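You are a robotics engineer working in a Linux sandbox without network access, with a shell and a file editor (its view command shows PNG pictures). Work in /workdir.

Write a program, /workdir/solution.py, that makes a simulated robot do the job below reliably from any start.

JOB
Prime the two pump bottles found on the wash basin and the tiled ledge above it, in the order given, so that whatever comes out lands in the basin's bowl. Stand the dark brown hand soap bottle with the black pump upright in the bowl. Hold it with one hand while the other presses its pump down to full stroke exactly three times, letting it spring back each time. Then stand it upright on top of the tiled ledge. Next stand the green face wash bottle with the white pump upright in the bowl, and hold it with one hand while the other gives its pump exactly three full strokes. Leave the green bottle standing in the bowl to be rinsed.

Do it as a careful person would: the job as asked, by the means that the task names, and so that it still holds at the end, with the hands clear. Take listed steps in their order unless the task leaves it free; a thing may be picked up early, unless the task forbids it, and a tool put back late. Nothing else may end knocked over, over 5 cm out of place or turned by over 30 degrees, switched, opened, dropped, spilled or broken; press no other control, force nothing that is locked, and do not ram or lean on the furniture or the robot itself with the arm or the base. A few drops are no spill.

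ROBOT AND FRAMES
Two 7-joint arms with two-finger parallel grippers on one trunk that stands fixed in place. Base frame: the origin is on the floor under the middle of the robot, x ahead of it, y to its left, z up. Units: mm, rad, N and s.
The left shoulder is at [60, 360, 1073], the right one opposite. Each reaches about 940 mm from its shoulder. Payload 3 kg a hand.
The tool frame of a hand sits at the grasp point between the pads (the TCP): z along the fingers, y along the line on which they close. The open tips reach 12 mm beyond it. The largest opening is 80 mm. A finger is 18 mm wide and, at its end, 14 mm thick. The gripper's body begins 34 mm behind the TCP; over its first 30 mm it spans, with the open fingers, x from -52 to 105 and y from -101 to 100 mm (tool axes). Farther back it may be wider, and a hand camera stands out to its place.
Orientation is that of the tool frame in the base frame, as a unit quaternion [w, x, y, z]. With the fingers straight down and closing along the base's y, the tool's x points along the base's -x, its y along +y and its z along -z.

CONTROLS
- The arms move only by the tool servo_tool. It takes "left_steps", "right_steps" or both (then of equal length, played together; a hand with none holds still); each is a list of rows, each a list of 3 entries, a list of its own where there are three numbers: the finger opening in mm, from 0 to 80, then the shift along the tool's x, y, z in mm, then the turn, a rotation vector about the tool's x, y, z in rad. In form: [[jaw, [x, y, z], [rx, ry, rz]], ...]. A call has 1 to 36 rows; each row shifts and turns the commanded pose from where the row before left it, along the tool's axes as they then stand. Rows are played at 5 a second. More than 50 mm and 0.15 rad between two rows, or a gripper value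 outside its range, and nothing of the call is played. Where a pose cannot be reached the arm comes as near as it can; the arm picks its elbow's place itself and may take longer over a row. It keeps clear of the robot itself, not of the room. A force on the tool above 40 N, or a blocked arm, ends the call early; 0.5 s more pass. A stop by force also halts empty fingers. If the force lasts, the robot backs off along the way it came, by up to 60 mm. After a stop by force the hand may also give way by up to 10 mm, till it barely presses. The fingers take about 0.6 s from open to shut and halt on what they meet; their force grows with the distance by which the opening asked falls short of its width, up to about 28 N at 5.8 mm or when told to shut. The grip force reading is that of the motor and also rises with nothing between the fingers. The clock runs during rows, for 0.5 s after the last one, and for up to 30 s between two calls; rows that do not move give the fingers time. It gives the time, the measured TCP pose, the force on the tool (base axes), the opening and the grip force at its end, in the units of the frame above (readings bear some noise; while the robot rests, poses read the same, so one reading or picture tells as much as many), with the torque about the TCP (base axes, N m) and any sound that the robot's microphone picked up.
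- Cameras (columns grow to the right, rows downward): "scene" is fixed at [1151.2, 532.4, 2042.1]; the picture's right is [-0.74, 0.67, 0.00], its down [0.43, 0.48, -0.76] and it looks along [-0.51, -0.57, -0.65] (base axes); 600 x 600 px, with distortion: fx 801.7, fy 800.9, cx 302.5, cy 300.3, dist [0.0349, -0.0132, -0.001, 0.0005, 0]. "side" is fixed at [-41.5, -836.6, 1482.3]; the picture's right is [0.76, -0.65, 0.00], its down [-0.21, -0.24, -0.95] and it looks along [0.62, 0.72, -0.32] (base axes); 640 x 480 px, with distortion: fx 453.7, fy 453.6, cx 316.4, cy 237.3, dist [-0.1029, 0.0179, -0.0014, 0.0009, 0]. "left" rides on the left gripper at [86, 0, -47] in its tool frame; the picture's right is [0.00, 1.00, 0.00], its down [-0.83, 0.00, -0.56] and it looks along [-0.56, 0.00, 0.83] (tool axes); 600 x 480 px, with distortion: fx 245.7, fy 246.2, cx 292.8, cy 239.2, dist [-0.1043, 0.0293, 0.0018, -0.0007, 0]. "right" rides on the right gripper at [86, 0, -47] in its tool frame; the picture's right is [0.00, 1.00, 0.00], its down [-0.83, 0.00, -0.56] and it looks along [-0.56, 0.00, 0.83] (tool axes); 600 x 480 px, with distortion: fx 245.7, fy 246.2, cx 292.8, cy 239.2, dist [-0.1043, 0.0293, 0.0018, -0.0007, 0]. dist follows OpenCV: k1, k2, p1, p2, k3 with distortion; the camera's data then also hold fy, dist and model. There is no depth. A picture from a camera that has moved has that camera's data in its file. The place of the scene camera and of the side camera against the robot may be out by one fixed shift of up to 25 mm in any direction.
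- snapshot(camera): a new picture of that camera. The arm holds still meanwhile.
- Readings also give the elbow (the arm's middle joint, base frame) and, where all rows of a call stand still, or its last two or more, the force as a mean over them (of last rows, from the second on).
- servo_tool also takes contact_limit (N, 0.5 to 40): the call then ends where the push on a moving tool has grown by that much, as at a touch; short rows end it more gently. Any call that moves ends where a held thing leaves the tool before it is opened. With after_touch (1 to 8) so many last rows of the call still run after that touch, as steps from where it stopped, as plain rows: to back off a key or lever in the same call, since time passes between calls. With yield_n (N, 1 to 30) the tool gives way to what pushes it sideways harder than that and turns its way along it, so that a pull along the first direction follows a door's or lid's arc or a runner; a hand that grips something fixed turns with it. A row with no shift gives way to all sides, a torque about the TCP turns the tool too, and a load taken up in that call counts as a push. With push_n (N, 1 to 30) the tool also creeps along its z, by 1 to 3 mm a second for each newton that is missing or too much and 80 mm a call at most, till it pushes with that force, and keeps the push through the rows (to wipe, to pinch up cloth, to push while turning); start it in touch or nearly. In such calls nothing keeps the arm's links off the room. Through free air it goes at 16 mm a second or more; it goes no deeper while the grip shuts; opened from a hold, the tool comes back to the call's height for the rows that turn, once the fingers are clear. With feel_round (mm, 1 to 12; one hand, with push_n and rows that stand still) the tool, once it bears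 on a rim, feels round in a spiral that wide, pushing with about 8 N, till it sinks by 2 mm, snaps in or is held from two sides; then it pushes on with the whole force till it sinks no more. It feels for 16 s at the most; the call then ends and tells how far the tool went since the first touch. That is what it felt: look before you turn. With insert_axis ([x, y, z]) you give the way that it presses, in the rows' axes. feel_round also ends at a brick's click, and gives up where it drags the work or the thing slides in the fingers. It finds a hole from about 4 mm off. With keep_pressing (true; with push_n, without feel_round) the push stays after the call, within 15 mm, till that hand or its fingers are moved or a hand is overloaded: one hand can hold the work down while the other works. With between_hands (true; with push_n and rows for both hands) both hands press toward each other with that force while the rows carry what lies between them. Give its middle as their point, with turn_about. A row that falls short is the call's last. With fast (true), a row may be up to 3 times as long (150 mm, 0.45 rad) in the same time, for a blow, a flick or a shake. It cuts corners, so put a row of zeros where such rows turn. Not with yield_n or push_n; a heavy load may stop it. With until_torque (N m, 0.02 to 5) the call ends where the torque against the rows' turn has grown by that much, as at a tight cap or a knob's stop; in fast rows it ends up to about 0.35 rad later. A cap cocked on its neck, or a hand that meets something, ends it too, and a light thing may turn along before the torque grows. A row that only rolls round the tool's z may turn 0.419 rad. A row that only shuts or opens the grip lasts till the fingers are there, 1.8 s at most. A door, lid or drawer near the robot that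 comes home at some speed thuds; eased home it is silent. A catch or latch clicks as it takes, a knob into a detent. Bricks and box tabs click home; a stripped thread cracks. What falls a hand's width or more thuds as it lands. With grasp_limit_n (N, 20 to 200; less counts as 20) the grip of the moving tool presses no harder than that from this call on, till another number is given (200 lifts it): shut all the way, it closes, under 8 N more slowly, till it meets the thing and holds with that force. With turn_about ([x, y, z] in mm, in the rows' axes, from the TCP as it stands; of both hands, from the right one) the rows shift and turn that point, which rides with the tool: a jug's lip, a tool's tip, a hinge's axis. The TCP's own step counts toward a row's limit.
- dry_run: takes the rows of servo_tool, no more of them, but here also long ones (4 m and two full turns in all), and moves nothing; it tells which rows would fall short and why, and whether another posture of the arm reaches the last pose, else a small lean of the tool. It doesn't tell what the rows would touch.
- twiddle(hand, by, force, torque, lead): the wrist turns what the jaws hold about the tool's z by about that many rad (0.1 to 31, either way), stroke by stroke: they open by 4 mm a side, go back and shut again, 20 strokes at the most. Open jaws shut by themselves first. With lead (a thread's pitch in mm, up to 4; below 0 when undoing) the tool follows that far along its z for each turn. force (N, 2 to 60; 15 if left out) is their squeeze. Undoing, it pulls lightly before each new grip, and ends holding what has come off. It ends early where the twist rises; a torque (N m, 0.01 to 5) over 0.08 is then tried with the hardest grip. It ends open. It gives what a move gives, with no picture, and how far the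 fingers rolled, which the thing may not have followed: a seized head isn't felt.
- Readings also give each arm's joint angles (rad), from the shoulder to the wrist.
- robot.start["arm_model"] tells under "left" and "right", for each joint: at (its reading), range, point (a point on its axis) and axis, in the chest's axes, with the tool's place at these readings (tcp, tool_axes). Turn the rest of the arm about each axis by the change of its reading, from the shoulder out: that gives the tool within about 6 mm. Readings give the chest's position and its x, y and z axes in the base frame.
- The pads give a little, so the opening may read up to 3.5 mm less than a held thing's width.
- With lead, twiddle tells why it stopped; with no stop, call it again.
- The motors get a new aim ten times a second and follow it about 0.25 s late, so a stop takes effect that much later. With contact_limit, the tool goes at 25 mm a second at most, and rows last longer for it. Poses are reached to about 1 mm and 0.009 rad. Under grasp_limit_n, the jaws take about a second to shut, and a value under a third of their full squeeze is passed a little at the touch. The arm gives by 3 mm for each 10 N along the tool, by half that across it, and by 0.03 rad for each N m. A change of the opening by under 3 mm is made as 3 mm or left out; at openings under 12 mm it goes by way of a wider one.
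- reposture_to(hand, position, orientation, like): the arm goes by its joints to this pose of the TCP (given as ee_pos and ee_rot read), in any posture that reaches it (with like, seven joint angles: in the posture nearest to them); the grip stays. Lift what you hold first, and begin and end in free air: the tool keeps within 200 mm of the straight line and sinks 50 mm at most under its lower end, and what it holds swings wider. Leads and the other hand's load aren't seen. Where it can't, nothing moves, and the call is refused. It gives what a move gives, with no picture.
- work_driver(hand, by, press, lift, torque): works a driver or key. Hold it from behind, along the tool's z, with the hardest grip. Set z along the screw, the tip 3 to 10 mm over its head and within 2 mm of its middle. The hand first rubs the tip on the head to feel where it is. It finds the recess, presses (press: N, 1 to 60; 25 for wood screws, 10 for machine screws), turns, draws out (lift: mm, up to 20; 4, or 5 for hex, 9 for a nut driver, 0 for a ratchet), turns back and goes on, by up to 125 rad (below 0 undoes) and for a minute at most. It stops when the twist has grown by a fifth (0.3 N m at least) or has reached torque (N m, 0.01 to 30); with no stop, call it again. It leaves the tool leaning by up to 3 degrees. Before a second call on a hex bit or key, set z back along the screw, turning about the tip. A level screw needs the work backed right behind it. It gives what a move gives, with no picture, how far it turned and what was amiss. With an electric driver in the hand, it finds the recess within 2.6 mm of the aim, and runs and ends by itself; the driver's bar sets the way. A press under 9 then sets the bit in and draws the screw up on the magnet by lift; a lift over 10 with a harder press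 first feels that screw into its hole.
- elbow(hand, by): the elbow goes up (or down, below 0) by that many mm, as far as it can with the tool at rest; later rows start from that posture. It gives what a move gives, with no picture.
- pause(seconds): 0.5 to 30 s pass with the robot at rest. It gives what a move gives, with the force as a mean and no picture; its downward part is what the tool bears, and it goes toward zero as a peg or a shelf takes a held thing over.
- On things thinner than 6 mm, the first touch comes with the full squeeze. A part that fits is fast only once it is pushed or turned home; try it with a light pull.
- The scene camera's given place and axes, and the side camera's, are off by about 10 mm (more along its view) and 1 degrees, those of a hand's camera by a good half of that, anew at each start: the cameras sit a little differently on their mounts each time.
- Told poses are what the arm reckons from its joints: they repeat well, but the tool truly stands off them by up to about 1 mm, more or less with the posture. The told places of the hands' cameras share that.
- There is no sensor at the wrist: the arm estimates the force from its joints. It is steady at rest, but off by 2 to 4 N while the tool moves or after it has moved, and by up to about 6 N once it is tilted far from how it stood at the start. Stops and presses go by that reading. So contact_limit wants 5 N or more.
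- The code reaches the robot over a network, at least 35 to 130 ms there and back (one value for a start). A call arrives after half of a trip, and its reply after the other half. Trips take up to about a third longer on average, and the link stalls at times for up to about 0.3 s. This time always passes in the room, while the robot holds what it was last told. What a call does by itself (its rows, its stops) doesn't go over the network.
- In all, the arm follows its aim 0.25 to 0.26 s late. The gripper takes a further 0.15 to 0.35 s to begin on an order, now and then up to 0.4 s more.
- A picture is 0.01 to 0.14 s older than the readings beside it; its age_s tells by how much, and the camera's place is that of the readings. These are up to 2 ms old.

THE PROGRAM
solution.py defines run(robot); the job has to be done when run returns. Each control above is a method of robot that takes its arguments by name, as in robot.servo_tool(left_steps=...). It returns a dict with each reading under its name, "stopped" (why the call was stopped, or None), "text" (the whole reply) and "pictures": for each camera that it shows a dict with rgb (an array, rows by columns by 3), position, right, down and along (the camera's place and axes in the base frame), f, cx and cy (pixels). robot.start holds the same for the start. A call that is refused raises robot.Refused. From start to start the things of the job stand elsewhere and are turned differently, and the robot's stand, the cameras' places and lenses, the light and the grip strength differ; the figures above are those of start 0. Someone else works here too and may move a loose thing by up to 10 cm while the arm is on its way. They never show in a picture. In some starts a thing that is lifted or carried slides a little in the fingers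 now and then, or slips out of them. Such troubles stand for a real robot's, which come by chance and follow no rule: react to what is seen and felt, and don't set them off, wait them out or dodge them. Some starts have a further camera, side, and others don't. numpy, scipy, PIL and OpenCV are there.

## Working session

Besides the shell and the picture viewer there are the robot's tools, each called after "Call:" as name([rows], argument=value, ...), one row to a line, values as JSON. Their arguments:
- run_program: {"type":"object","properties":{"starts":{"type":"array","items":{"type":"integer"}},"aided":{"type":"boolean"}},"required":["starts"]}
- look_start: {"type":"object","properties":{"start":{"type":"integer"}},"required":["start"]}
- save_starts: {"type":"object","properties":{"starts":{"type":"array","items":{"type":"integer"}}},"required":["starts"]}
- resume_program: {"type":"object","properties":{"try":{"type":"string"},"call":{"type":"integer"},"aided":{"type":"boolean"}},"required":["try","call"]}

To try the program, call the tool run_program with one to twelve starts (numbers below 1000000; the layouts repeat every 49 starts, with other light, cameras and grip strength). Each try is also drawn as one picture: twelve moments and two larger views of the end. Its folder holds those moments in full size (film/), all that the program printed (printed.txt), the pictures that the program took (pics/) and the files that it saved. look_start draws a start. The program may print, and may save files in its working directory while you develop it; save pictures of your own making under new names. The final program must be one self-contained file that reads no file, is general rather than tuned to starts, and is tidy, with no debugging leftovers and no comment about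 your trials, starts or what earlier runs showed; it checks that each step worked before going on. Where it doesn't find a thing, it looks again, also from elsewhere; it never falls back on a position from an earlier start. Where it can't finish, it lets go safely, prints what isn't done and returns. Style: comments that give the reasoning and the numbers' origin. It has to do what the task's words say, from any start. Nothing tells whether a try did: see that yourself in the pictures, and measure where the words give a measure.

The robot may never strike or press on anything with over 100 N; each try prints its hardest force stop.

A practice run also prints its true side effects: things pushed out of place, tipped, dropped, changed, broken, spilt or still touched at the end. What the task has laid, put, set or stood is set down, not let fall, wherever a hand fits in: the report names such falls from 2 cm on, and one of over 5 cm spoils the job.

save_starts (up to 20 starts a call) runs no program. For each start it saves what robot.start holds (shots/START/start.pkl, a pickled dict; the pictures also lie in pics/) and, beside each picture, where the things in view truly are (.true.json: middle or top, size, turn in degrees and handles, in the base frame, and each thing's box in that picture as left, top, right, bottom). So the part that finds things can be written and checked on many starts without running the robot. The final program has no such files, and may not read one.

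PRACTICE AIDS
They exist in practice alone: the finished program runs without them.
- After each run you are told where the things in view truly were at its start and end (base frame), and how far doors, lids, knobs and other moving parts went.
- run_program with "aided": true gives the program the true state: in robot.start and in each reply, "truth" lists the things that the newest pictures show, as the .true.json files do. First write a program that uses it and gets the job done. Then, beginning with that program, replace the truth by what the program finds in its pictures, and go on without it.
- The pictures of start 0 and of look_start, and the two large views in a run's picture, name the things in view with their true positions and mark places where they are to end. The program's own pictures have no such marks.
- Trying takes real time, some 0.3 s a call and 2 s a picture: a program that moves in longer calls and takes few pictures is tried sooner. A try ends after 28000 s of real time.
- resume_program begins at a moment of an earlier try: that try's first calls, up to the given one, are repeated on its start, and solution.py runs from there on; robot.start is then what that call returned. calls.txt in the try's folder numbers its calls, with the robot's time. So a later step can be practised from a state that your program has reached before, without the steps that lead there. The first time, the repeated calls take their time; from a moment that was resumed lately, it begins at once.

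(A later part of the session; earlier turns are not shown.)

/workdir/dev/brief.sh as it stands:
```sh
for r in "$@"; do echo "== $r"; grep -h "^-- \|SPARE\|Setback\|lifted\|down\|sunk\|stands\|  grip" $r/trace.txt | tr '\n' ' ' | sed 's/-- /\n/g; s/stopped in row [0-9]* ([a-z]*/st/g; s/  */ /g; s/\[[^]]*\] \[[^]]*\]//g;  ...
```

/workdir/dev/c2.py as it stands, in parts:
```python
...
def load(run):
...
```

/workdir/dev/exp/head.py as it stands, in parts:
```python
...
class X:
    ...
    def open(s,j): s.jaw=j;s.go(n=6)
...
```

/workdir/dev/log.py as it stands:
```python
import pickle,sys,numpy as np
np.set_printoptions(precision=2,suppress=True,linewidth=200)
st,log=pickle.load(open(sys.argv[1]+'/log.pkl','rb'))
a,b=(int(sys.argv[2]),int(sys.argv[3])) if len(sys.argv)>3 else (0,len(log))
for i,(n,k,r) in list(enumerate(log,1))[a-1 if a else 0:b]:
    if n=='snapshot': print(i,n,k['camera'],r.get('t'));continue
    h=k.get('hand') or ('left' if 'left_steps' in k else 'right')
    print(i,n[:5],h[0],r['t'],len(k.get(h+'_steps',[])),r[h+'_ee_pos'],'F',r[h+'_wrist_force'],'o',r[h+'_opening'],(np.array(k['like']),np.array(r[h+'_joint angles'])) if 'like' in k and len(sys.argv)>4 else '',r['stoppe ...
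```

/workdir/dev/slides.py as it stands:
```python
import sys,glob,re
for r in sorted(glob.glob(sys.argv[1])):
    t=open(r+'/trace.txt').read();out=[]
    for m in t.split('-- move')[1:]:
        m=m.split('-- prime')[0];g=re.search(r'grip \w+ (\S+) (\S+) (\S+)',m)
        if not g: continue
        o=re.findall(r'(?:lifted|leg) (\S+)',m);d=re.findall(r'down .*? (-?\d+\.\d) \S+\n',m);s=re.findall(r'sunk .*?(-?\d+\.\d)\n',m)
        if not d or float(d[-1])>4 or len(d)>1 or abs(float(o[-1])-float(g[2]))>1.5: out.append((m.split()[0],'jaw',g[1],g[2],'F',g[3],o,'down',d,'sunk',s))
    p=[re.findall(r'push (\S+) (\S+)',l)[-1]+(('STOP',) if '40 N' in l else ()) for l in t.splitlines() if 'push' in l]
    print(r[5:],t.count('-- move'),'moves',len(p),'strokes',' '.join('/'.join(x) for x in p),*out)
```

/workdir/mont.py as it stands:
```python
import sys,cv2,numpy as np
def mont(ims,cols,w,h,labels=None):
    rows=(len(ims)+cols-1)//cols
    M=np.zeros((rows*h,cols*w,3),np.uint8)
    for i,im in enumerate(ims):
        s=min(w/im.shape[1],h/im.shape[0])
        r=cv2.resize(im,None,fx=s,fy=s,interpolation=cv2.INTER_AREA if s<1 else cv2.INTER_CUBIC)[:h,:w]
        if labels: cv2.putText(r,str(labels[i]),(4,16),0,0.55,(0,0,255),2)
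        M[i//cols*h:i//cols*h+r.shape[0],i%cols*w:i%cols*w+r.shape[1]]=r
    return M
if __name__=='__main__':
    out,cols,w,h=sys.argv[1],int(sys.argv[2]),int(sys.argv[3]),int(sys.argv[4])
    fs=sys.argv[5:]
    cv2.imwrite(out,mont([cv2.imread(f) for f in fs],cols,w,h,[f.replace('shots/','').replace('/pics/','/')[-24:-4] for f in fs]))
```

Call:
run_program(starts=[237,238,239,240,241,242,243,244,245,246,247,248])

```text
start 237: the program ran to its end; ended at 389 s after 192 calls; force stops 2, the hardest at 40 N; side effects: none; picture: runs/024_start237/film.png
truly, at the start (base frame, mm): hand soap bottle middle [589.0, -69.0, 949.0], turned -65.0 degrees; wash basin bowl top [360.0, 155.0, 766.0], turned 180.0 degrees; hand soap pump middle [584.0, -65.0, 1041.0], slid to -0.0 (shut 0.0, open 11.0); tiled ledge top [750.0, -200.0, 1195.0], turned 180.0 degrees; face wash bottle middle [712.0, 6.0, 1261.0], turned 98.0 degrees; face wash pump middle [717.0, 6.0, 1349.0], slid to -0.0 (shut 0.0, open 11.0)
truly, at the end (base frame, mm): hand soap bottle middle [705.0, 335.0, 1264.0], turned -38.0 degrees; wash basin bowl top [360.0, 155.0, 766.0], turned 180.0 degrees; hand soap pump middle [699.0, 336.0, 1356.0], slid to -0.0 (shut 0.0, open 11.0); tiled ledge top [750.0, -200.0, 1195.0], turned 180.0 degrees; face wash bottle middle [371.0, 232.0, 833.0], turned 125.0 degrees; face wash pump middle [376.0, 235.0, 921.0], slid to -0.0 (shut 0.0, open 11.0)
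truly, parts that move: hand soap pump slides from 0 (shut) to 11 (open) mm: -0 at the start, -0 to 11 on the way, -0 at the end; face wash pump slides from 0 (shut) to 11 (open) mm: -0 at the start, -0 to 11 on the way, -0 at the end; dental wall cabinet right door turns from 0 (shut) to 100 (open) degrees: 0 at the start, 0 to 0 on the way, 0 at the end; basin tap lever turns from 0 (shut) to 24 (open) degrees: -0 at the start, -0 to -0 on the way, -0 at the end; basin tap collar turns from -45 (shut) to 45 (open) degrees: 0 at the start, 0 to 0 on the way, 0 at the end; full flush key slides from 0 (shut) to 5 (open) mm: -0 at the start, -0 to -0 on the way, -0 at the end; electric toothbrush power button slides from 0 (shut) to 3 (open) mm: -0 at the start, -0 to -0 on the way, -0 at the end
192 calls 192 cpu 76

start 238: the program ran to its end; ended at 388 s after 193 calls; force stops 0; side effects: none; picture: runs/024_start238/film.png
truly, at the start (base frame, mm): hand soap bottle middle [597.0, 106.0, 949.0], turned 113.0 degrees; wash basin bowl top [360.0, 205.0, 766.0], turned -180.0 degrees; hand soap pump middle [602.0, 102.0, 1041.0], slid to -0.0 (shut 0.0, open 11.0); tiled ledge top [750.0, -150.0, 1195.0], turned -180.0 degrees; face wash bottle middle [780.0, 386.0, 1261.0], turned -112.0 degrees; face wash pump middle [775.0, 388.0, 1349.0], slid to -0.0 (shut 0.0, open 11.0)
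truly, at the end (base frame, mm): hand soap bottle middle [706.0, -75.0, 1264.0], turned 154.0 degrees; wash basin bowl top [360.0, 205.0, 766.0], turned -180.0 degrees; hand soap pump middle [712.0, -75.0, 1356.0], slid to -0.0 (shut 0.0, open 11.0); tiled ledge top [750.0, -150.0, 1195.0], turned -180.0 degrees; face wash bottle middle [322.0, 204.0, 833.0], turned -3.0 degrees; face wash pump middle [321.0, 198.0, 921.0], slid to -0.0 (shut 0.0, open 11.0)
truly, parts that move: hand soap pump slides from 0 (shut) to 11 (open) mm: -0 at the start, -0 to 11 on the way, -0 at the end; face wash pump slides from 0 (shut) to 11 (open) mm: -0 at the start, -0 to 11 on the way, -0 at the end; dental wall cabinet right door turns from 0 (shut) to 100 (open) degrees: 0 at the start, 0 to 0 on the way, 0 at the end; basin tap lever turns from 0 (shut) to 24 (open) degrees: -0 at the start, -0 to -0 on the way, -0 at the end; basin tap collar turns from -45 (shut) to 45 (open) degrees: 0 at the start, 0 to 0 on the way, 0 at the end; full flush key slides from 0 (shut) to 5 (open) mm: -0 at the start, -0 to -0 on the way, -0 at the end; short flush key slides from 0 (shut) to 5 (open) mm: -0 at the start, -0 to -0 on the way, -0 at the end
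193 calls 193 cpu 76

start 239: the program ran to its end; ended at 399 s after 192 calls; force stops 1, the hardest at 40 N; side effects: none; picture: runs/024_start239/film.png
truly, at the start (base frame, mm): hand soap bottle middle [414.0, -393.0, 949.0], turned 57.0 degrees; wash basin bowl top [435.0, -74.0, 766.0], turned 135.0 degrees; hand soap pump middle [414.0, -399.0, 1041.0], slid to -0.0 (shut 0.0, open 11.0); tiled ledge top [460.0, -601.0, 1195.0], turned 135.0 degrees; face wash bottle middle [696.0, -288.0, 1261.0], turned -6.0 degrees; face wash pump middle [696.0, -293.0, 1349.0], slid to -0.0 (shut 0.0, open 11.0)
truly, at the end (base frame, mm): hand soap bottle middle [466.0, -531.0, 1264.0], turned 48.0 degrees; wash basin bowl top [435.0, -74.0, 766.0], turned 135.0 degrees; hand soap pump middle [464.0, -538.0, 1356.0], slid to -0.0 (shut 0.0, open 11.0); tiled ledge top [460.0, -601.0, 1195.0], turned 135.0 degrees; face wash bottle middle [385.0, -136.0, 833.0], turned -36.0 degrees; face wash pump middle [382.0, -140.0, 921.0], slid to -0.0 (shut 0.0, open 11.0); nose spray cap middle [553.0, -573.0, 1277.0], turned -170.0 degrees; deodorant cap middle [272.0, -764.0, 1306.0], turned -165.0 degrees; hay fever tablet box middle [499.0, -664.0, 1283.0], turned -141.0 degrees; nose spray bottle middle [553.0, -573.0, 1229.0], turned -170.0 degrees; serum cap middle [315.0, -776.0, 1348.0], turned -165.0 degrees; cotton pad box middle [484.0, -658.0, 1229.0], turned 133.0 degrees; deodorant stick middle [272.0, -764.0, 1245.0], turned -165.0 degrees; serum bottle middle [315.0, -776.0, 1265.0], turned -165.0 degrees
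truly, parts that move: hand soap pump slides from 0 (shut) to 11 (open) mm: -0 at the start, -0 to 11 on the way, -0 at the end; face wash pump slides from 0 (shut) to 11 (open) mm: -0 at the start, -0 to 11 on the way, -0 at the end; basin tap lever turns from 0 (shut) to 24 (open) degrees: -0 at the start, -0 to -0 on the way, -0 at the end; basin tap collar turns from -45 (shut) to 45 (open) degrees: 0 at the start, 0 to 0 on the way, 0 at the end; full flush key slides from 0 (shut) to 5 (open) mm: -0 at the start, -0 to -0 on the way, -0 at the end
109 Setback: the hand soap bottle doesn't stand where it was put
192 calls 192 cpu 94

start 240: the program ran to its end; ended at 397 s after 188 calls; force stops 0; side effects: none; picture: runs/024_start240/film.png
truly, at the start (base frame, mm): hand soap bottle middle [643.0, 8.0, 949.0], turned 84.0 degrees; wash basin bowl top [410.0, 155.0, 766.0], turned 180.0 degrees; hand soap pump middle [645.0, 2.0, 1041.0], slid to -0.0 (shut 0.0, open 11.0); tiled ledge top [800.0, -200.0, 1195.0], turned 180.0 degrees; face wash bottle middle [820.0, 248.0, 1261.0], turned 159.0 degrees; face wash pump middle [822.0, 253.0, 1349.0], slid to -0.0 (shut 0.0, open 11.0)
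truly, at the end (base frame, mm): hand soap bottle middle [768.0, -105.0, 1264.0], turned 65.0 degrees; wash basin bowl top [410.0, 155.0, 766.0], turned 180.0 degrees; hand soap pump middle [769.0, -111.0, 1356.0], slid to -0.0 (shut 0.0, open 11.0); tiled ledge top [800.0, -200.0, 1195.0], turned 180.0 degrees; face wash bottle middle [380.0, 207.0, 833.0], turned -137.0 degrees; face wash pump middle [376.0, 211.0, 921.0], slid to -0.0 (shut 0.0, open 11.0)
truly, parts that move: hand soap pump slides from 0 (shut) to 11 (open) mm: -0 at the start, -0 to 11 on the way, -0 at the end; face wash pump slides from 0 (shut) to 11 (open) mm: -0 at the start, -0 to 11 on the way, -0 at the end; dental wall cabinet right door turns from 0 (shut) to 100 (open) degrees: 0 at the start, 0 to 0 on the way, 0 at the end; vanity mirror glass turns from 0 (shut) to 50 (open) degrees: 0 at the start, 0 to 0 on the way, 0 at the end; basin tap lever turns from 0 (shut) to 24 (open) degrees: -0 at the start, -0 to -0 on the way, -0 at the end; basin tap collar turns from -45 (shut) to 45 (open) degrees: 0 at the start, 0 to 0 on the way, 0 at the end; full flush key slides from 0 (shut) to 5 (open) mm: -0 at the start, -0 to -0 on the way, -0 at the end; short flush key slides from 0 (shut) to 5 (open) mm: -0 at the start, -0 to -0 on the way, -0 at the end
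4 Setback: the left arm strays from the posture that was foreseen
188 calls 188 cpu 80

start 241: the program ran to its end; ended at 531 s after 247 calls; force stops 0; side effects: none; picture: runs/024_start241/film.png
truly, at the start (base frame, mm): hand soap bottle middle [605.0, -12.0, 949.0], turned -97.0 degrees; wash basin bowl top [410.0, 55.0, 766.0], turned 180.0 degrees; hand soap pump middle [603.0, -6.0, 1041.0], slid to -0.0 (shut 0.0, open 11.0); tiled ledge top [800.0, -300.0, 1195.0], turned 180.0 degrees; face wash bottle middle [799.0, 273.0, 1261.0], turned 151.0 degrees; face wash pump middle [802.0, 277.0, 1349.0], slid to -0.0 (shut 0.0, open 11.0)
truly, at the end (base frame, mm): hand soap bottle middle [772.0, -64.0, 1264.0], turned -118.0 degrees; wash basin bowl top [410.0, 55.0, 766.0], turned 180.0 degrees; hand soap pump middle [772.0, -58.0, 1356.0], slid to -0.0 (shut 0.0, open 11.0); tiled ledge top [800.0, -300.0, 1195.0], turned 180.0 degrees; face wash bottle middle [422.0, 132.0, 833.0], turned 171.0 degrees; face wash pump middle [423.0, 138.0, 921.0], slid to -0.0 (shut 0.0, open 11.0)
truly, parts that move: hand soap pump slides from 0 (shut) to 11 (open) mm: -0 at the start, -0 to 11 on the way, -0 at the end; face wash pump slides from 0 (shut) to 11 (open) mm: -0 at the start, -0 to 11 on the way, -0 at the end; vanity mirror glass turns from 0 (shut) to 50 (open) degrees: 0 at the start, 0 to 0 on the way, 0 at the end; dental wall cabinet right door turns from 0 (shut) to 100 (open) degrees: 0 at the start, 0 to 0 on the way, 0 at the end; basin tap lever turns from 0 (shut) to 24 (open) degrees: -0 at the start, -0 to -0 on the way, -0 at the end; basin tap collar turns from -45 (shut) to 45 (open) degrees: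 0 at the start, 0 to 0 on the way, 0 at the end
111 Setback: the hand soap bottle doesn't stand where it was put
166 Setback: the face wash bottle slid in the fingers
247 calls 247 cpu 121

start 242: the program ran to its end; ended at 390 s after 198 calls; force stops 0; side effects: none; picture: runs/024_start242/film.png
truly, at the start (base frame, mm): hand soap bottle middle [599.0, 162.0, 949.0], turned 24.0 degrees; wash basin bowl top [360.0, 255.0, 766.0], turned -180.0 degrees; hand soap pump middle [595.0, 157.0, 1041.0], slid to -0.0 (shut 0.0, open 11.0); tiled ledge top [750.0, -100.0, 1195.0], turned -180.0 degrees; face wash bottle middle [754.0, 122.0, 1261.0], turned 139.0 degrees; face wash pump middle [758.0, 126.0, 1349.0], slid to -0.0 (shut 0.0, open 11.0)
truly, at the end (base frame, mm): hand soap bottle middle [706.0, 454.0, 1264.0], turned -64.0 degrees; wash basin bowl top [360.0, 255.0, 766.0], turned -180.0 degrees; hand soap pump middle [701.0, 457.0, 1356.0], slid to -0.0 (shut 0.0, open 11.0); tiled ledge top [750.0, -100.0, 1195.0], turned -180.0 degrees; face wash bottle middle [321.0, 254.0, 833.0], turned -66.0 degrees; face wash pump middle [316.0, 252.0, 921.0], slid to -0.0 (shut 0.0, open 11.0)
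truly, parts that move: hand soap pump slides from 0 (shut) to 11 (open) mm: -0 at the start, -0 to 11 on the way, -0 at the end; face wash pump slides from 0 (shut) to 11 (open) mm: -0 at the start, -0 to 11 on the way, -0 at the end; dental wall cabinet right door turns from 0 (shut) to 100 (open) degrees: 0 at the start, 0 to 0 on the way, 0 at the end; full flush key slides from 0 (shut) to 5 (open) mm: -0 at the start, -0 to -0 on the way, -0 at the end; short flush key slides from 0 (shut) to 5 (open) mm: -0 at the start, -0 to -0 on the way, -0 at the end; basin tap lever turns from 0 (shut) to 24 (open) degrees: -0 at the start, -0 to -0 on the way, -0 at the end; basin tap collar turns from -45 (shut) to 45 (open) degrees: 0 at the start, 0 to 0 on the way, 0 at the end
198 calls 198 cpu 68

start 243: the program ran to its end; ended at 569 s after 261 calls; force stops 0; side effects: none; picture: runs/024_start243/film.png
truly, at the start (base frame, mm): hand soap bottle middle [580.0, 52.0, 949.0], turned 164.0 degrees; wash basin bowl top [360.0, 205.0, 766.0], turned -180.0 degrees; hand soap pump middle [586.0, 53.0, 1041.0], slid to -0.0 (shut 0.0, open 11.0); tiled ledge top [750.0, -150.0, 1195.0], turned -180.0 degrees; face wash bottle middle [696.0, 159.0, 1261.0], turned 125.0 degrees; face wash pump middle [700.0, 162.0, 1349.0], slid to -0.0 (shut 0.0, open 11.0)
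truly, at the end (base frame, mm): hand soap bottle middle [706.0, -92.0, 1264.0], turned -125.0 degrees; wash basin bowl top [360.0, 205.0, 766.0], turned -180.0 degrees; hand soap pump middle [707.0, -86.0, 1356.0], slid to -0.0 (shut 0.0, open 11.0); tiled ledge top [750.0, -150.0, 1195.0], turned -180.0 degrees; face wash bottle middle [334.0, 260.0, 833.0], turned 143.0 degrees; face wash pump middle [337.0, 264.0, 921.0], slid to -0.0 (shut 0.0, open 11.0)
truly, parts that move: hand soap pump slides from 0 (shut) to 11 (open) mm: -0 at the start, -0 to 11 on the way, -0 at the end; face wash pump slides from 0 (shut) to 11 (open) mm: -0 at the start, -0 to 11 on the way, -0 at the end; dental wall cabinet right door turns from 0 (shut) to 100 (open) degrees: 0 at the start, 0 to 0 on the way, 0 at the end; basin tap lever turns from 0 (shut) to 24 (open) degrees: -0 at the start, -0 to -0 on the way, -0 at the end; basin tap collar turns from -45 (shut) to 45 (open) degrees: 0 at the start, 0 to 0 on the way, 0 at the end
133 Setback: the face wash bottle slid in the fingers
155 Setback: the right hand stayed 85 mm short: stopped in row 8 (right hand): the held thing left the tool; the commanded pose is now the measured one
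261 calls 261 cpu 142

start 244: the program ran to its end; ended at 408 s after 190 calls; force stops 0; side effects: none; picture: runs/024_start244/film.png
truly, at the start (base frame, mm): hand soap bottle middle [615.0, -42.0, 949.0], turned 8.0 degrees; wash basin bowl top [360.0, 105.0, 766.0], turned 180.0 degrees; hand soap pump middle [610.0, -45.0, 1041.0], slid to -0.0 (shut 0.0, open 11.0); tiled ledge top [750.0, -250.0, 1195.0], turned 180.0 degrees; face wash bottle middle [761.0, 231.0, 1261.0], turned 95.0 degrees; face wash pump middle [766.0, 231.0, 1349.0], slid to -0.0 (shut 0.0, open 11.0)
truly, at the end (base frame, mm): hand soap bottle middle [722.0, -154.0, 1264.0], turned 83.0 degrees; wash basin bowl top [360.0, 105.0, 766.0], turned 180.0 degrees; hand soap pump middle [724.0, -160.0, 1356.0], slid to -0.0 (shut 0.0, open 11.0); tiled ledge top [750.0, -250.0, 1195.0], turned 180.0 degrees; face wash bottle middle [371.0, 185.0, 833.0], turned 155.0 degrees; face wash pump middle [373.0, 190.0, 921.0], slid to -0.0 (shut 0.0, open 11.0)
truly, parts that move: hand soap pump slides from 0 (shut) to 11 (open) mm: -0 at the start, -0 to 11 on the way, -0 at the end; face wash pump slides from 0 (shut) to 11 (open) mm: -0 at the start, -0 to 11 on the way, -0 at the end; dental wall cabinet right door turns from 0 (shut) to 100 (open) degrees: 0 at the start, 0 to 0 on the way, 0 at the end; basin tap lever turns from 0 (shut) to 24 (open) degrees: -0 at the start, -0 to -0 on the way, -0 at the end; basin tap collar turns from -45 (shut) to 45 (open) degrees: 0 at the start, 0 to 0 on the way, 0 at the end; limescale remover trigger turns from 0 (shut) to 20 (open) degrees: -0 at the start, -0 to -0 on the way, -0 at the end; hot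 stop valve knob turns from 180 (shut) to 0 (open) degrees: 0 at the start, 0 to 0 on the way, 0 at the end; cold stop valve knob turns from 180 (shut) to 0 (open) degrees: 0 at the start, 0 to 0 on the way, 0 at the end
190 calls 190 cpu 77

start 245: the program ran to its end; ended at 395 s after 189 calls; force stops 1, the hardest at 40 N; side effects: none; picture: runs/024_start245/film.png
truly, at the start (base frame, mm): hand soap bottle middle [440.0, -375.0, 949.0], turned 63.0 degrees; wash basin bowl top [400.0, -110.0, 766.0], turned 135.0 degrees; hand soap pump middle [440.0, -381.0, 1041.0], slid to -0.0 (shut 0.0, open 11.0); tiled ledge top [424.0, -636.0, 1195.0], turned 135.0 degrees; face wash bottle middle [704.0, -375.0, 1261.0], turned 153.0 degrees; face wash pump middle [706.0, -371.0, 1349.0], slid to -0.0 (shut 0.0, open 11.0)
truly, at the end (base frame, mm): hand soap bottle middle [448.0, -552.0, 1264.0], turned 39.0 degrees; wash basin bowl top [400.0, -110.0, 766.0], turned 135.0 degrees; hand soap pump middle [446.0, -558.0, 1356.0], slid to -0.0 (shut 0.0, open 11.0); tiled ledge top [424.0, -636.0, 1195.0], turned 135.0 degrees; face wash bottle middle [464.0, -58.0, 833.0], turned 111.0 degrees; face wash pump middle [469.0, -56.0, 921.0], slid to -0.0 (shut 0.0, open 11.0); nose spray cap middle [518.0, -608.0, 1277.0], turned -170.0 degrees; nose spray bottle middle [518.0, -608.0, 1229.0], turned -170.0 degrees; hay fever tablet box middle [463.0, -699.0, 1283.0], turned -141.0 degrees; cotton pad box middle [449.0, -694.0, 1229.0], turned 133.0 degrees
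truly, parts that move: hand soap pump slides from 0 (shut) to 11 (open) mm: -0 at the start, -0 to 11 on the way, -0 at the end; face wash pump slides from 0 (shut) to 11 (open) mm: -0 at the start, -0 to 11 on the way, -0 at the end; basin tap lever turns from 0 (shut) to 24 (open) degrees: -0 at the start, -0 to -0 on the way, -0 at the end; basin tap collar turns from -45 (shut) to 45 (open) degrees: 0 at the start, 0 to 0 on the way, 0 at the end
108 Setback: the hand soap bottle doesn't stand where it was put
189 calls 189 cpu 89

start 246: the program ran to its end; ended at 364 s after 184 calls; force stops 0; side effects: none; picture: runs/024_start246/film.png
truly, at the start (base frame, mm): hand soap bottle middle [603.0, 50.0, 949.0], turned -125.0 degrees; wash basin bowl top [360.0, 205.0, 766.0], turned 180.0 degrees; hand soap pump middle [604.0, 56.0, 1041.0], slid to -0.0 (shut 0.0, open 11.0); tiled ledge top [750.0, -150.0, 1195.0], turned 180.0 degrees; face wash bottle middle [773.0, 304.0, 1261.0], turned 80.0 degrees; face wash pump middle [778.0, 303.0, 1349.0], slid to -0.0 (shut 0.0, open 11.0)
truly, at the end (base frame, mm): hand soap bottle middle [705.0, -55.0, 1264.0], turned -129.0 degrees; wash basin bowl top [360.0, 205.0, 766.0], turned 180.0 degrees; hand soap pump middle [706.0, -49.0, 1356.0], slid to -0.0 (shut 0.0, open 11.0); tiled ledge top [750.0, -150.0, 1195.0], turned 180.0 degrees; face wash bottle middle [331.0, 260.0, 833.0], turned 161.0 degrees; face wash pump middle [332.0, 265.0, 921.0], slid to -0.0 (shut 0.0, open 11.0)
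truly, parts that move: hand soap pump slides from 0 (shut) to 11 (open) mm: -0 at the start, -0 to 11 on the way, -0 at the end; face wash pump slides from 0 (shut) to 11 (open) mm: -0 at the start, -0 to 11 on the way, -0 at the end; dental wall cabinet right door turns from 0 (shut) to 100 (open) degrees: 0 at the start, 0 to 0 on the way, 0 at the end; basin tap lever turns from 0 (shut) to 24 (open) degrees: -0 at the start, -0 to -0 on the way, -0 at the end; basin tap collar turns from -45 (shut) to 45 (open) degrees: 0 at the start, 0 to 0 on the way, 0 at the end
184 calls 184 cpu 77

start 247: the program ran to its end; ended at 443 s after 201 calls; force stops 0; side effects: none; picture: runs/024_start247/film.png
truly, at the start (base frame, mm): hand soap bottle middle [596.0, -59.0, 949.0], turned 179.0 degrees; wash basin bowl top [360.0, 5.0, 766.0], turned -180.0 degrees; hand soap pump middle [602.0, -56.0, 1041.0], slid to -0.0 (shut 0.0, open 11.0); tiled ledge top [750.0, -350.0, 1195.0], turned -180.0 degrees; face wash bottle middle [730.0, 171.0, 1261.0], turned 127.0 degrees; face wash pump middle [734.0, 174.0, 1349.0], slid to -0.0 (shut 0.0, open 11.0)
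truly, at the end (base frame, mm): hand soap bottle middle [707.0, -253.0, 1264.0], turned 174.0 degrees; wash basin bowl top [360.0, 5.0, 766.0], turned -180.0 degrees; hand soap pump middle [713.0, -251.0, 1356.0], slid to -0.0 (shut 0.0, open 11.0); tiled ledge top [750.0, -350.0, 1195.0], turned -180.0 degrees; face wash bottle middle [322.0, 4.0, 833.0], turned 175.0 degrees; face wash pump middle [322.0, 10.0, 921.0], slid to -0.0 (shut 0.0, open 11.0)
truly, parts that move: hand soap pump slides from 0 (shut) to 11 (open) mm: -0 at the start, -0 to 11 on the way, -0 at the end; face wash pump slides from 0 (shut) to 11 (open) mm: -0 at the start, -0 to 11 on the way, -0 at the end; dental wall cabinet right door turns from 0 (shut) to 100 (open) degrees: 0 at the start, 0 to 0 on the way, 0 at the end; basin tap lever turns from 0 (shut) to 24 (open) degrees: -0 at the start, -0 to -0 on the way, -0 at the end; basin tap collar turns from -45 (shut) to 45 (open) degrees: 0 at the start, 0 to 0 on the way, 0 at the end; electric toothbrush power button slides from 0 (shut) to 3 (open) mm: -0 at the start, -0 to -0 on the way, -0 at the end; vanity mirror glass turns from 0 (shut) to 50 (open) degrees: 0 at the start, 0 to 0 on the way, 0 at the end; dental wall cabinet left door turns from 0 (shut) to 100 (open) degrees: 0 at the start, 0 to 0 on the way, 0 at the end
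119 Setback: the left arm strays from the posture that was foreseen
201 calls 201 cpu 104

start 248: the program ran to its end; ended at 465 s after 224 calls; force stops 0; side effects: none; picture: runs/024_start248/film.png
truly, at the start (base frame, mm): hand soap bottle middle [704.0, -28.0, 949.0], turned 19.0 degrees; wash basin bowl top [460.0, 105.0, 766.0], turned 180.0 degrees; hand soap pump middle [700.0, -33.0, 1041.0], slid to -0.0 (shut 0.0, open 11.0); tiled ledge top [850.0, -250.0, 1195.0], turned 180.0 degrees; face wash bottle middle [822.0, 277.0, 1261.0], turned -4.0 degrees; face wash pump middle [822.0, 271.0, 1349.0], slid to -0.0 (shut 0.0, open 11.0)
truly, at the end (base frame, mm): hand soap bottle middle [804.0, -177.0, 1264.0], turned 58.0 degrees; wash basin bowl top [460.0, 105.0, 766.0], turned 180.0 degrees; hand soap pump middle [803.0, -183.0, 1356.0], slid to -0.0 (shut 0.0, open 11.0); tiled ledge top [850.0, -250.0, 1195.0], turned 180.0 degrees; face wash bottle middle [472.0, 25.0, 833.0], turned 30.0 degrees; face wash pump middle [474.0, 21.0, 921.0], slid to -0.0 (shut 0.0, open 11.0)
truly, parts that move: hand soap pump slides from 0 (shut) to 11 (open) mm: -0 at the start, -0 to 11 on the way, -0 at the end; face wash pump slides from 0 (shut) to 11 (open) mm: -0 at the start, -0 to 11 on the way, -0 at the end; dental wall cabinet right door turns from 0 (shut) to 100 (open) degrees: 0 at the start, 0 to 0 on the way, 0 at the end; full flush key slides from 0 (shut) to 5 (open) mm: -0 at the start, -0 to -0 on the way, -0 at the end; short flush key slides from 0 (shut) to 5 (open) mm: -0 at the start, -0 to -0 on the way, -0 at the end; basin tap lever turns from 0 (shut) to 24 (open) degrees: -0 at the start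, -0 to -0 on the way, -0 at the end; basin tap collar turns from -45 (shut) to 45 (open) degrees: 0 at the start, 0 to 0 on the way, 0 at the end; limescale remover trigger turns from 0 (shut) to 20 (open) degrees: -0 at the start, -0 to -0 on the way, -0 at the end
33 Setback: the hand soap bottle slid in the fingers
224 calls 224 cpu 110
```

```bash
cd /workdir; python3 dev/slides.py 'runs/024*' | cut -c1-420; for s in 239 241 245; do echo == $s; grep -B6 -A5 "doesn't stand" runs/024_start$s/trace.txt | cut -c1-200; done
```

```text
024_start237 3 moves 6 strokes 25.8/-0.5 21.5/-0.3 25.2/-0.4 24.4/-0.6 11.3/3.7/STOP 11.9/3.1/STOP ('hand', 'jaw', '58.0', '27.4', 'F', '39.0', ['27.4', '27.4', '27.4'], 'down', ['5.1'], 'sunk', ['-2.0'])
024_start238 3 moves 6 strokes 23.4/-0.0 30.9/-0.1 32.9/-0.2 27.5/-0.2 27.5/-0.2 28.0/-0.2
024_start239 3 moves 6 strokes 27.8/-1.5 27.1/-1.4 22.7/-1.3 11.2/4.2/STOP 30.5/-0.4 32.5/-0.1
024_start240 3 moves 6 strokes 30.5/0.3 27.0/0.4 28.1/0.6 22.7/-0.8 25.4/-0.9 26.3/-0.6
024_start241 5 moves 6 strokes 28.1/-0.8 31.0/-0.6 31.1/-0.8 23.7/-0.6 26.3/-0.4 23.2/-0.6 ('hand', 'jaw', '58.0', '28.7', 'F', '22.1', ['27.4', '26.1', '26.1'], 'down', ['20.1'], 'sunk', ['-0.1']) ('face', 'jaw', '58.0', '28.7', 'F', '22.3', ['23.4'], 'down', ['30.7'], 'sunk', ['-1.9'])
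024_start242 3 moves 6 strokes 27.3/-0.2 30.2/-0.3 29.1/-0.3 20.5/1.2 21.4/1.0 21.4/1.3 ('hand', 'jaw', '58.0', '27.7', 'F', '35.8', ['27.4', '27.3', '27.3'], 'down', ['9.1'], 'sunk', ['-2.5'])
024_start243 6 moves 6 strokes 30.8/-0.3 29.5/-0.2 22.1/-0.3 29.8/1.2 25.1/1.2 26.9/1.0 ('face', 'jaw', '58.0', '28.2', 'F', '29.7', ['23.5'], 'down', ['23.4'], 'sunk', ['-2.5']) ('face', 'jaw', '58.0', '28.9', 'F', '30.2', ['28.9'], 'down', [], 'sunk', [])
024_start244 3 moves 6 strokes 21.7/0.1 30.5/-0.0 29.1/-0.0 24.0/-0.2 24.2/-0.1 23.3/-0.3
024_start245 3 moves 6 strokes 25.4/-1.3 26.1/-1.4 26.7/-1.4 28.4/-0.3 14.4/4.5/STOP 27.1/-0.1
024_start246 3 moves 6 strokes 35.2/0.3 31.1/0.2 28.2/0.1 29.2/1.4 33.8/1.4 34.7/1.4
024_start247 4 moves 6 strokes 23.9/-1.3 29.2/-1.2 30.2/-1.1 23.9/-0.4 27.8/-0.1 32.4/-0.2 ('hand', 'jaw', '58.0', '28.3', 'F', '28.8', ['28.3', '28.3', '28.3'], 'down', ['15.1'], 'sunk', ['-2.5'])
024_start248 4 moves 6 strokes 31.5/-1.4 28.6/-1.4 28.5/-1.1 24.2/0.5 24.9/0.3 25.2/0.5 ('hand', 'jaw', '58.0', '28.8', 'F', '32.1', ['23.2'], 'down', ['23.7'], 'sunk', ['19.2']) ('face', 'jaw', '58.0', '27.9', 'F', '31.8', ['27.9', '27.9', '27.3'], 'down', ['6.7'], 'sunk', ['-2.8'])
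== 239
    fit hand soap  2988 213:q0.77/3905,0,0
    fit hand soap  3410 171:q0.90/3771,1,0
  grip right 58.0 28.7 24.3 [-3.8, 0.7, -1.2] [1.8 1.5 0. ]
  lifted 28.7
  leg 28.7  leg 28.7  down stopped in row 20 (r -0.5 28.7
    fit hand soap  3043 213:q0.81/3752,27,135
Setback: the hand soap bottle doesn't stand where it was put
    try 2.24    fit hand soap lying 3437 1038:q0.87/245,46,-165 400:q0.86/1194,45,-105 1143:q0.97/1582,32,-165 1314:q0.94/692,15,-25
    fit hand soap lying 4309 425:q0.95/2313,62,-115 1173:q0.96/1586,40,150 1356:q1.02/573,28,-55
    try 2.13    fit hand soap lying 2965 410:q0.65/1134,26,150 1131:q0.97/1560,24,-145 1302:q1.08/667,13,45
    fit hand soap lying 4110 398:q0.95/1953,29,-90 1155:q0.96/1590,2,0 1327:q1.09/671,3,-170
    try 2.04    fit hand soap  5203 364:q0.97/2035,7,125 1097:q0.90/1991,4,-45 1287:q0.89/1603,4,95
== 241
    fit hand soap  3230 158:q0.88/3664,1,0
  grip right 58.0 28.7 22.1 [-1.1, 0.8, 1.6] [2.4 0.2 0. ]
  lifted 27.4
  leg 26.1  leg 26.1  down stopped in row 12 (r 20.1 26.1
  sunk None -0.1
    fit hand soap  2868 199:q0.83/3460,26,-25
Setback: the hand soap bottle doesn't stand where it was put
    try 2.71    fit hand soap  5647 692:q0.98/1560,3,-85 822:q0.90/2615,9,95 1136:q0.87/2051,10,90
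    try 2.41    fit hand soap lying 4280 780:q0.39/145,19,115 708:q1.04/855,24,-180 872:q0.95/2589,32,25 1130:q0.92/951,10,-160
    fit hand soap lying 4087 799:q0.96/396,39,90 737:q1.06/828,16,-10 880:q0.94/2628,33,-175 1144:q1.34/259,144,100
    try 2.40    fit hand soap lying 4532 735:q0.99/356,21,90 696:q1.05/812,59,60 886:q0.95/2643,49,25 1084:q0.95/864,9,-165
    fit hand soap lying 4253 791:q0.96/392,9,85 710:q1.05/840,6,45 868:q0.82/2606,19,-155 1141:q0.95/889,18,-175
== 245
    fit hand soap  3289 198:q0.80/4102,1,0
    fit hand soap  3490 157:q0.94/3718,0,0
  grip right 58.0 28.6 28.9 [-1.2, -2.5, 0.2] [1.1 1.  0. ]
  lifted 28.6
  leg 28.6  leg 28.6  down stopped in row 20 (r 0.0 28.6
    fit hand soap  3243 198:q0.80/4058,28,135
Setback: the hand soap bottle doesn't stand where it was put
    try 1.92    fit hand soap  5152 346:q1.00/1197,14,125 1199:q1.01/2147,9,175 1253:q0.88/2023,8,-135
    try 1.81    fit hand soap lying 3328 384:q0.52/1329,22,-75 1233:q1.04/1556,22,75 1265:q1.08/941,45,-160
    fit hand soap lying 3377 372:q1.00/680,12,10 1275:q1.03/1600,28,-105 1317:q1.10/950,33,15
    try 1.74    fit hand soap lying 3451 393:q0.91/1325,41,160 1251:q1.05/1525,23,-120 1281:q1.09/584,9,20
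    fit hand soap lying 3947 399:q0.93/1367,3,165 1286:q1.06/1523,20,170 1320:q1.09/978,55,-175
```

```bash
cd /workdir && bash dev/brief.sh runs/024_start243; cat dev/calls.py; python3 dev/log.py runs/024_start243 126 160 | cut -c1-170
```

```text
== runs/024_start243

move hand soap right m118 (217,-151,1014 b-45 t40 top) (-31,53,900 b50 t40 top) 28.4 grip right 58.0 28.2 30.1  lifted 28.2 leg 28.2 leg 28.2 down st 0.1 28.2 
prime right m134 (-32,51,899 b100 t10 und) (-32,55,937 b-130 t55 top) 103.2 grip right 58 28.6 30.3  
move hand soap right m123 (-34,53,900 b50 t40 top) (343,-301,1329 b20 t40 top) 183.3 grip right 58.0 28.2 29.9  lifted 28.2 leg 27.5 leg 27.5 down st 0.2 27.5 
move face wash right m107 (331,-46,1321 b45 t20 und) (-30,52,892 b100 t20 und) 240.1 grip right 58.0 28.2 29.7  lifted 23.5 down st 23.4 23.5 sunk None -2.5 Setback: the face wash bottle slid in the fingers grip right 58.0 28.9 30.2  lifted 28.9 Setback: the right hand stayed 85 mm short: 
move face wash right m65 (-26,-17,804 b164 t90 top) (343,-6,1264 b70 t-0 top) 356.1 grip right 80.0 61.5 29.6  lifted 61.5 leg 61.5 leg 61.5 down st 3.6 61.5 
move face wash left m113 (345,8,1321 b25 t20 top) (-29,52,892 b110 t20 top) 431.3 grip left 58.0 28.2 29.4  lifted 28.2 leg 27.9 leg 27.5 down st 0.5 27.5 
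prime right m129 (-29,54,892 b100 t10 und) (-29,57,929 b-130 t55 top) 492.8 grip right 58 27.9 30.7  

"""python3 dev/calls.py run call call ... -> view/a.png of the snapshots made by those calls"""
import sys,cv2,pickle;sys.path[:0]=['/workdir','/workdir/dev']
from mont import mont
st,log=pickle.load(open(sys.argv[1]+'/log.pkl','rb'))
ids=[int(a) for a in sys.argv[2:]];ims=[];names=[]
for i in ids:
    for c,p in log[i-1][2].get('pictures',{}).items(): ims.append(p['rgb'][...,::-1].copy());names.append('%d %s'%(i,c))
cols=min(3,len(ims));w=1500//3
cv2.imwrite('view/a.png',mont(ims,cols,w,w*4//5,names))
126 servo r 275.4 6 [694.9, 157.4, 1320.0] F [-0.4, 3.7, -2.5] o 28.2  
127 servo r 277.2 6 [695.1, 163.4, 1360.2] F [-0.7, 2.7, -5.0] o 23.5  
128 servo r 278.1 1 [694.4, 163.2, 1361.1] F [-1.1, 2.3, -4.4] o 23.5  
129 servo r 279.7 1 [694.4, 157.4, 1359.5] F [-1.4, 2.6, -5.3] o 23.5  
130 servo r 282.5 22 [694.2, 158.7, 1343.4] F [-2.3, 2.6, 0.4] o 23.5  stopped in row 11 (right hand): the force on the tool changed by as much as was asked; the commande
131 servo r 285.4 6 [694.2, 158.7, 1343.9] F [-1.8, 2.1, -2.0] o 38.8  
132 servo r 287.2 6 [695.2, 157.0, 1317.5] F [-1.7, 4.5, -2.9] o 38.8  
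133 servo r 289.2 6 [695.3, 157.0, 1317.5] F [-1.6, 4.5, -3.0] o 57.5  
134 servo r 292.5 13 [548.7, 121.4, 1454.4] F [0.3, 3.8, -2.4] o 57.5  
135 servo r 296.1 12 [430.8, 84.0, 1145.1] F [-1.5, 0.4, 0.2] o 79.6  
136 servo r 298.5 9 [394.2, -135.9, 1210.3] F [-0.6, -1.3, -0.4] o 79.6  
137 servo r 301.6 12 [231.1, -357.9, 1405.5] F [-0.3, 0.9, -0.5] o 79.6  
138 snapshot left None
139 snapshot right None
140 snapshot scene None
141 snapshot side None
142 servo r 325.7 21 [600.1, 76.5, 1450.0] F [-1.2, 1.2, -2.2] o 57.5  
143 servo r 328.9 12 [469.6, 346.3, 1301.5] F [-1.2, 2.6, -2.6] o 57.5  
144 servo r 332.9 13 [540.2, 97.6, 1435.9] F [-1.9, 2.3, -2.4] o 57.5  
145 snapshot right None
146 snapshot scene None
147 snapshot side None
148 servo r 335.5 6 [624.9, 123.7, 1364.9] F [-1.4, 3.9, -0.5] o 57.5  
149 snapshot right None
150 servo r 337.1 4 [672.1, 146.1, 1333.9] F [-0.7, 1.8, -1.4] o 57.5  
151 snapshot right None
152 servo r 338.9 4 [692.1, 158.2, 1320.5] F [-1.2, 0.8, -0.8] o 57.5  
153 servo r 341.3 6 [692.1, 158.2, 1320.5] F [-1.5, 1.3, -1.1] o 28.9  
154 servo r 343.1 6 [691.1, 152.6, 1361.1] F [-0.8, 1.7, -5.5] o 28.9  
155 servo r 345.3 13 [576.4, 158.6, 1360.8] F [0.2, 3.6, -1.2] o 0.0  stopped in row 8 (right hand): the held thing left the tool; the commanded pose is now the measured 
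156 servo r 347.5 7 [525.6, 105.1, 1422.8] F [-1.6, 3.3, -2.5] o 0.0  
157 servo r 351.6 14 [618.8, -277.2, 1540.4] F [-1.4, 2.8, -1.1] o 79.9  
158 servo r 353.7 7 [476.6, -407.7, 1520.0] F [-1.0, -0.7, -1.1] o 79.9  
159 servo r 356.1 9 [230.0, -358.5, 1404.1] F [-1.0, -0.3, -1.0] o 79.9  
160 snapshot left None
```

View /workdir/runs/024_start243/film.png

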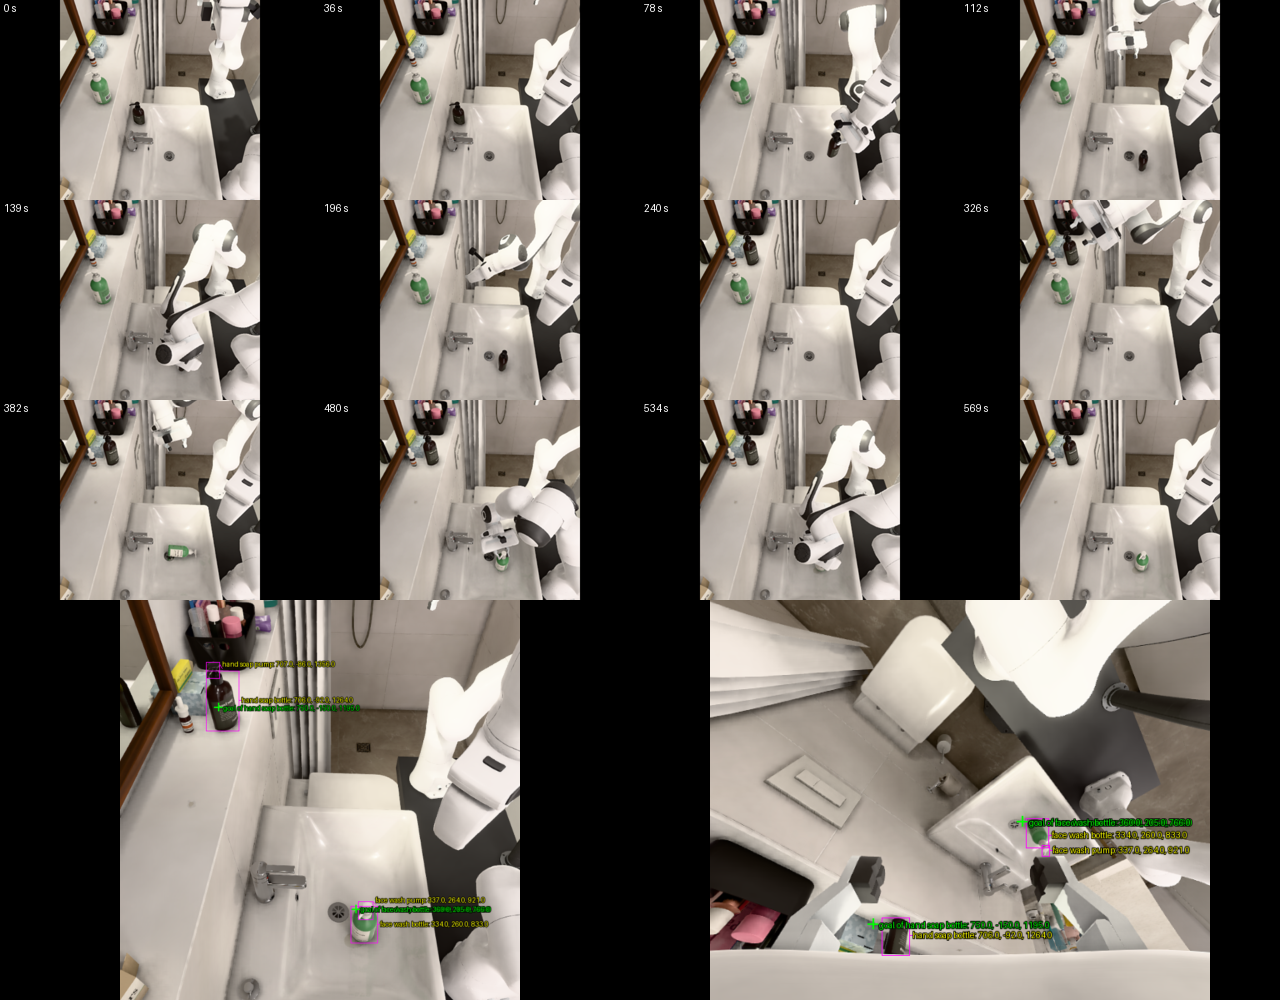

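```bash
cd /workdir && python3 dev/calls.py runs/024_start243 149 151 160 161 162 163 && python3 dev/log.py runs/024_start239 100 110 | cut -c1-150; python3 dev/log.py runs/024_start245 100 110 | cut -c1-150;  grep -- "-- move" runs/024_start239/trace.txt runs/024_start245/trace.txt runs/024_start241/trace.txt; grep -c "doesn't stand" runs/0{16,19,20}*/trace.txt | grep -v ':0'
```

```text
100 servo r 204.2 4 [385.1, -137.6, 900.1] F [-2.4, 1.9, -0.4] o 58.0  
101 servo r 206.4 6 [385.8, -137.3, 899.7] F [-3.8, 0.7, -1.2] o 28.7  
102 servo r 208.1 6 [394.7, -129.3, 939.6] F [-2.9, 1.3, -4.8] o 28.7  
103 servo r 214.5 29 [383.5, -216.4, 1385.0] F [-2.1, 1.4, -7.2] o 28.7  
104 servo r 219.2 21 [464.0, -530.5, 1373.4] F [-1.5, 1.6, -4.7] o 28.7  
105 servo r 220.0 1 [464.7, -529.9, 1367.6] F [-2.0, -0.3, -3.7] o 28.7  
106 servo r 224.5 22 [464.0, -530.3, 1328.0] F [-0.8, -0.3, -2.2] o 28.7  stopped in row 20 (right hand): the force on the tool changed by as much as 
107 servo r 226.7 6 [464.6, -529.6, 1328.1] F [-1.2, -0.2, -2.8] o 57.6  
108 servo r 228.8 8 [413.3, -478.0, 1370.6] F [-1.4, 1.3, -2.7] o 57.6  
109 snapshot right None
110 servo r 230.6 5 [348.4, -432.8, 1403.8] F [-2.6, 1.0, -1.8] o 57.6  
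100 servo r 201.9 6 [352.6, -173.6, 900.0] F [-1.2, -2.5, 0.2] o 28.6  
101 servo r 203.6 6 [358.3, -167.2, 940.3] F [-0.5, -1.9, -4.2] o 28.6  
102 servo r 209.8 28 [346.8, -194.4, 1387.1] F [0.5, -1.8, -3.6] o 28.6  
103 servo r 215.1 24 [446.6, -550.6, 1373.1] F [-0.8, -1.5, -2.9] o 28.6  
104 servo r 215.9 1 [446.7, -551.0, 1368.6] F [-0.7, -1.7, -2.2] o 28.6  
105 servo r 220.3 23 [446.5, -550.6, 1328.5] F [0.5, -2.4, 0.3] o 28.6  stopped in row 20 (right hand): the force on the tool changed by as much as wa
106 servo r 222.5 6 [446.4, -550.6, 1328.5] F [0.2, -1.8, 0.1] o 57.5  
107 servo r 224.7 8 [404.5, -490.4, 1370.8] F [0.5, -1.4, -0.6] o 57.5  
108 snapshot right None
109 servo r 226.6 6 [373.8, -499.3, 1477.6] F [1.1, -1.5, -0.4] o 57.5  
110 servo r 230.1 11 [330.1, -461.7, 1570.7] F [0.8, -2.3, -0.4] o 79.6  
runs/024_start239/trace.txt:-- move hand soap left m127 (209,-242,1014 b10 t40 top) (8,-80,900 b5 t40 top) 23.8
runs/024_start239/trace.txt:-- move hand soap right m123 (9,-81,900 b5 t30 top) (342,-300,1328 b-0 t30 top) 182.8
runs/024_start239/trace.txt:-- move face wash right m129 (333,33,1321 b5 t30 top) (8,-79,892 b-25 t30 top) 237.5
runs/024_start245/trace.txt:-- move hand soap left m127 (214,-162,1014 b25 t40 top) (8,-80,900 b5 t40 top) 25.5
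runs/024_start245/trace.txt:-- move hand soap right m121 (9,-81,900 b-5 t30 top) (342,-280,1328 b-10 t30 top) 182.9
runs/024_start245/trace.txt:-- move face wash right m118 (398,23,1321 b25 t40 top) (8,81,893 b-15 t40 top) 234.0
runs/024_start241/trace.txt:-- move hand soap left m127 (192,-69,1014 b55 t30 top) (9,78,900 b60 t30 top) 29.9
runs/024_start241/trace.txt:-- move hand soap right m130 (5,76,900 b30 t30 top) (343,-121,1328 b20 t30 top) 185.5
runs/024_start241/trace.txt:-- move hand soap left m133 (317,-116,1327 b-20 t-0 top) (357,-119,1327 b-20 t-0 top) 249.0
runs/024_start241/trace.txt:-- move face wash left m127 (381,214,1321 b-5 t40 top) (-41,-2,893 b60 t40 top) 311.5
runs/024_start241/trace.txt:    try 1.86    try 1.82    try 1.57    try 1.45    try 1.35-- move face wash left m114 (394,217,1321 b35 t20 top) (10,77,892 b80 t20 top) 372.1
runs/016_start207/trace.txt:1
runs/016_start211/trace.txt:1
```

```bash
cd /workdir && python3 - <<'EOF'
import sys,cv2,pickle;sys.path[:0]=['/workdir','/workdir/dev']
from mont import mont
ims=[];names=[]
for run,i in (('024_start239',109),('024_start245',108),('024_start241',111),('024_start243',149),('024_start243',151),('024_start241',109)):
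    st,log=pickle.load(open('runs/'+run+'/log.pkl','rb'))
    for c,p in log[i-1][2].get('pictures',{}).items(): ims.append(p['rgb'][...,::-1].copy());names.append('%s %d %s'%(run[-3:],i,c))
cv2.imwrite('view/a.png',mont(ims,3,500,400,names))
EOF
python3 dev/log.py runs/024_start241 102 112 | cut -c1-150
```

```text
102 servo r 211.3 5 [419.0, 131.5, 939.3] F [-1.5, -0.6, -2.9] o 27.4  
103 servo r 217.8 29 [452.6, 115.3, 1398.4] F [0.8, -1.4, -2.7] o 26.1  
104 servo r 223.0 23 [754.3, -66.9, 1374.8] F [-0.9, -0.8, -1.4] o 26.1  
105 servo r 223.8 1 [754.4, -64.6, 1367.9] F [-0.5, -1.5, -0.7] o 26.1  
106 servo r 226.7 22 [754.2, -64.9, 1348.6] F [0.4, -0.3, -1.3] o 26.1  stopped in row 12 (right hand): the force on the tool changed by as much as wa
107 servo r 228.9 6 [754.3, -64.9, 1348.3] F [0.1, -0.4, -0.3] o 38.9  
108 servo r 230.5 5 [754.7, -64.4, 1328.4] F [-0.9, -1.3, 1.1] o 38.9  
109 servo r 232.7 6 [754.7, -64.5, 1328.3] F [-0.8, -1.3, 0.8] o 58.1  
110 servo r 235.1 8 [684.7, -91.0, 1372.1] F [-0.4, -1.0, 1.6] o 58.1  
111 snapshot right None
112 servo r 237.0 4 [625.4, -69.7, 1416.4] F [-1.2, -2.4, -0.9] o 58.1  
```

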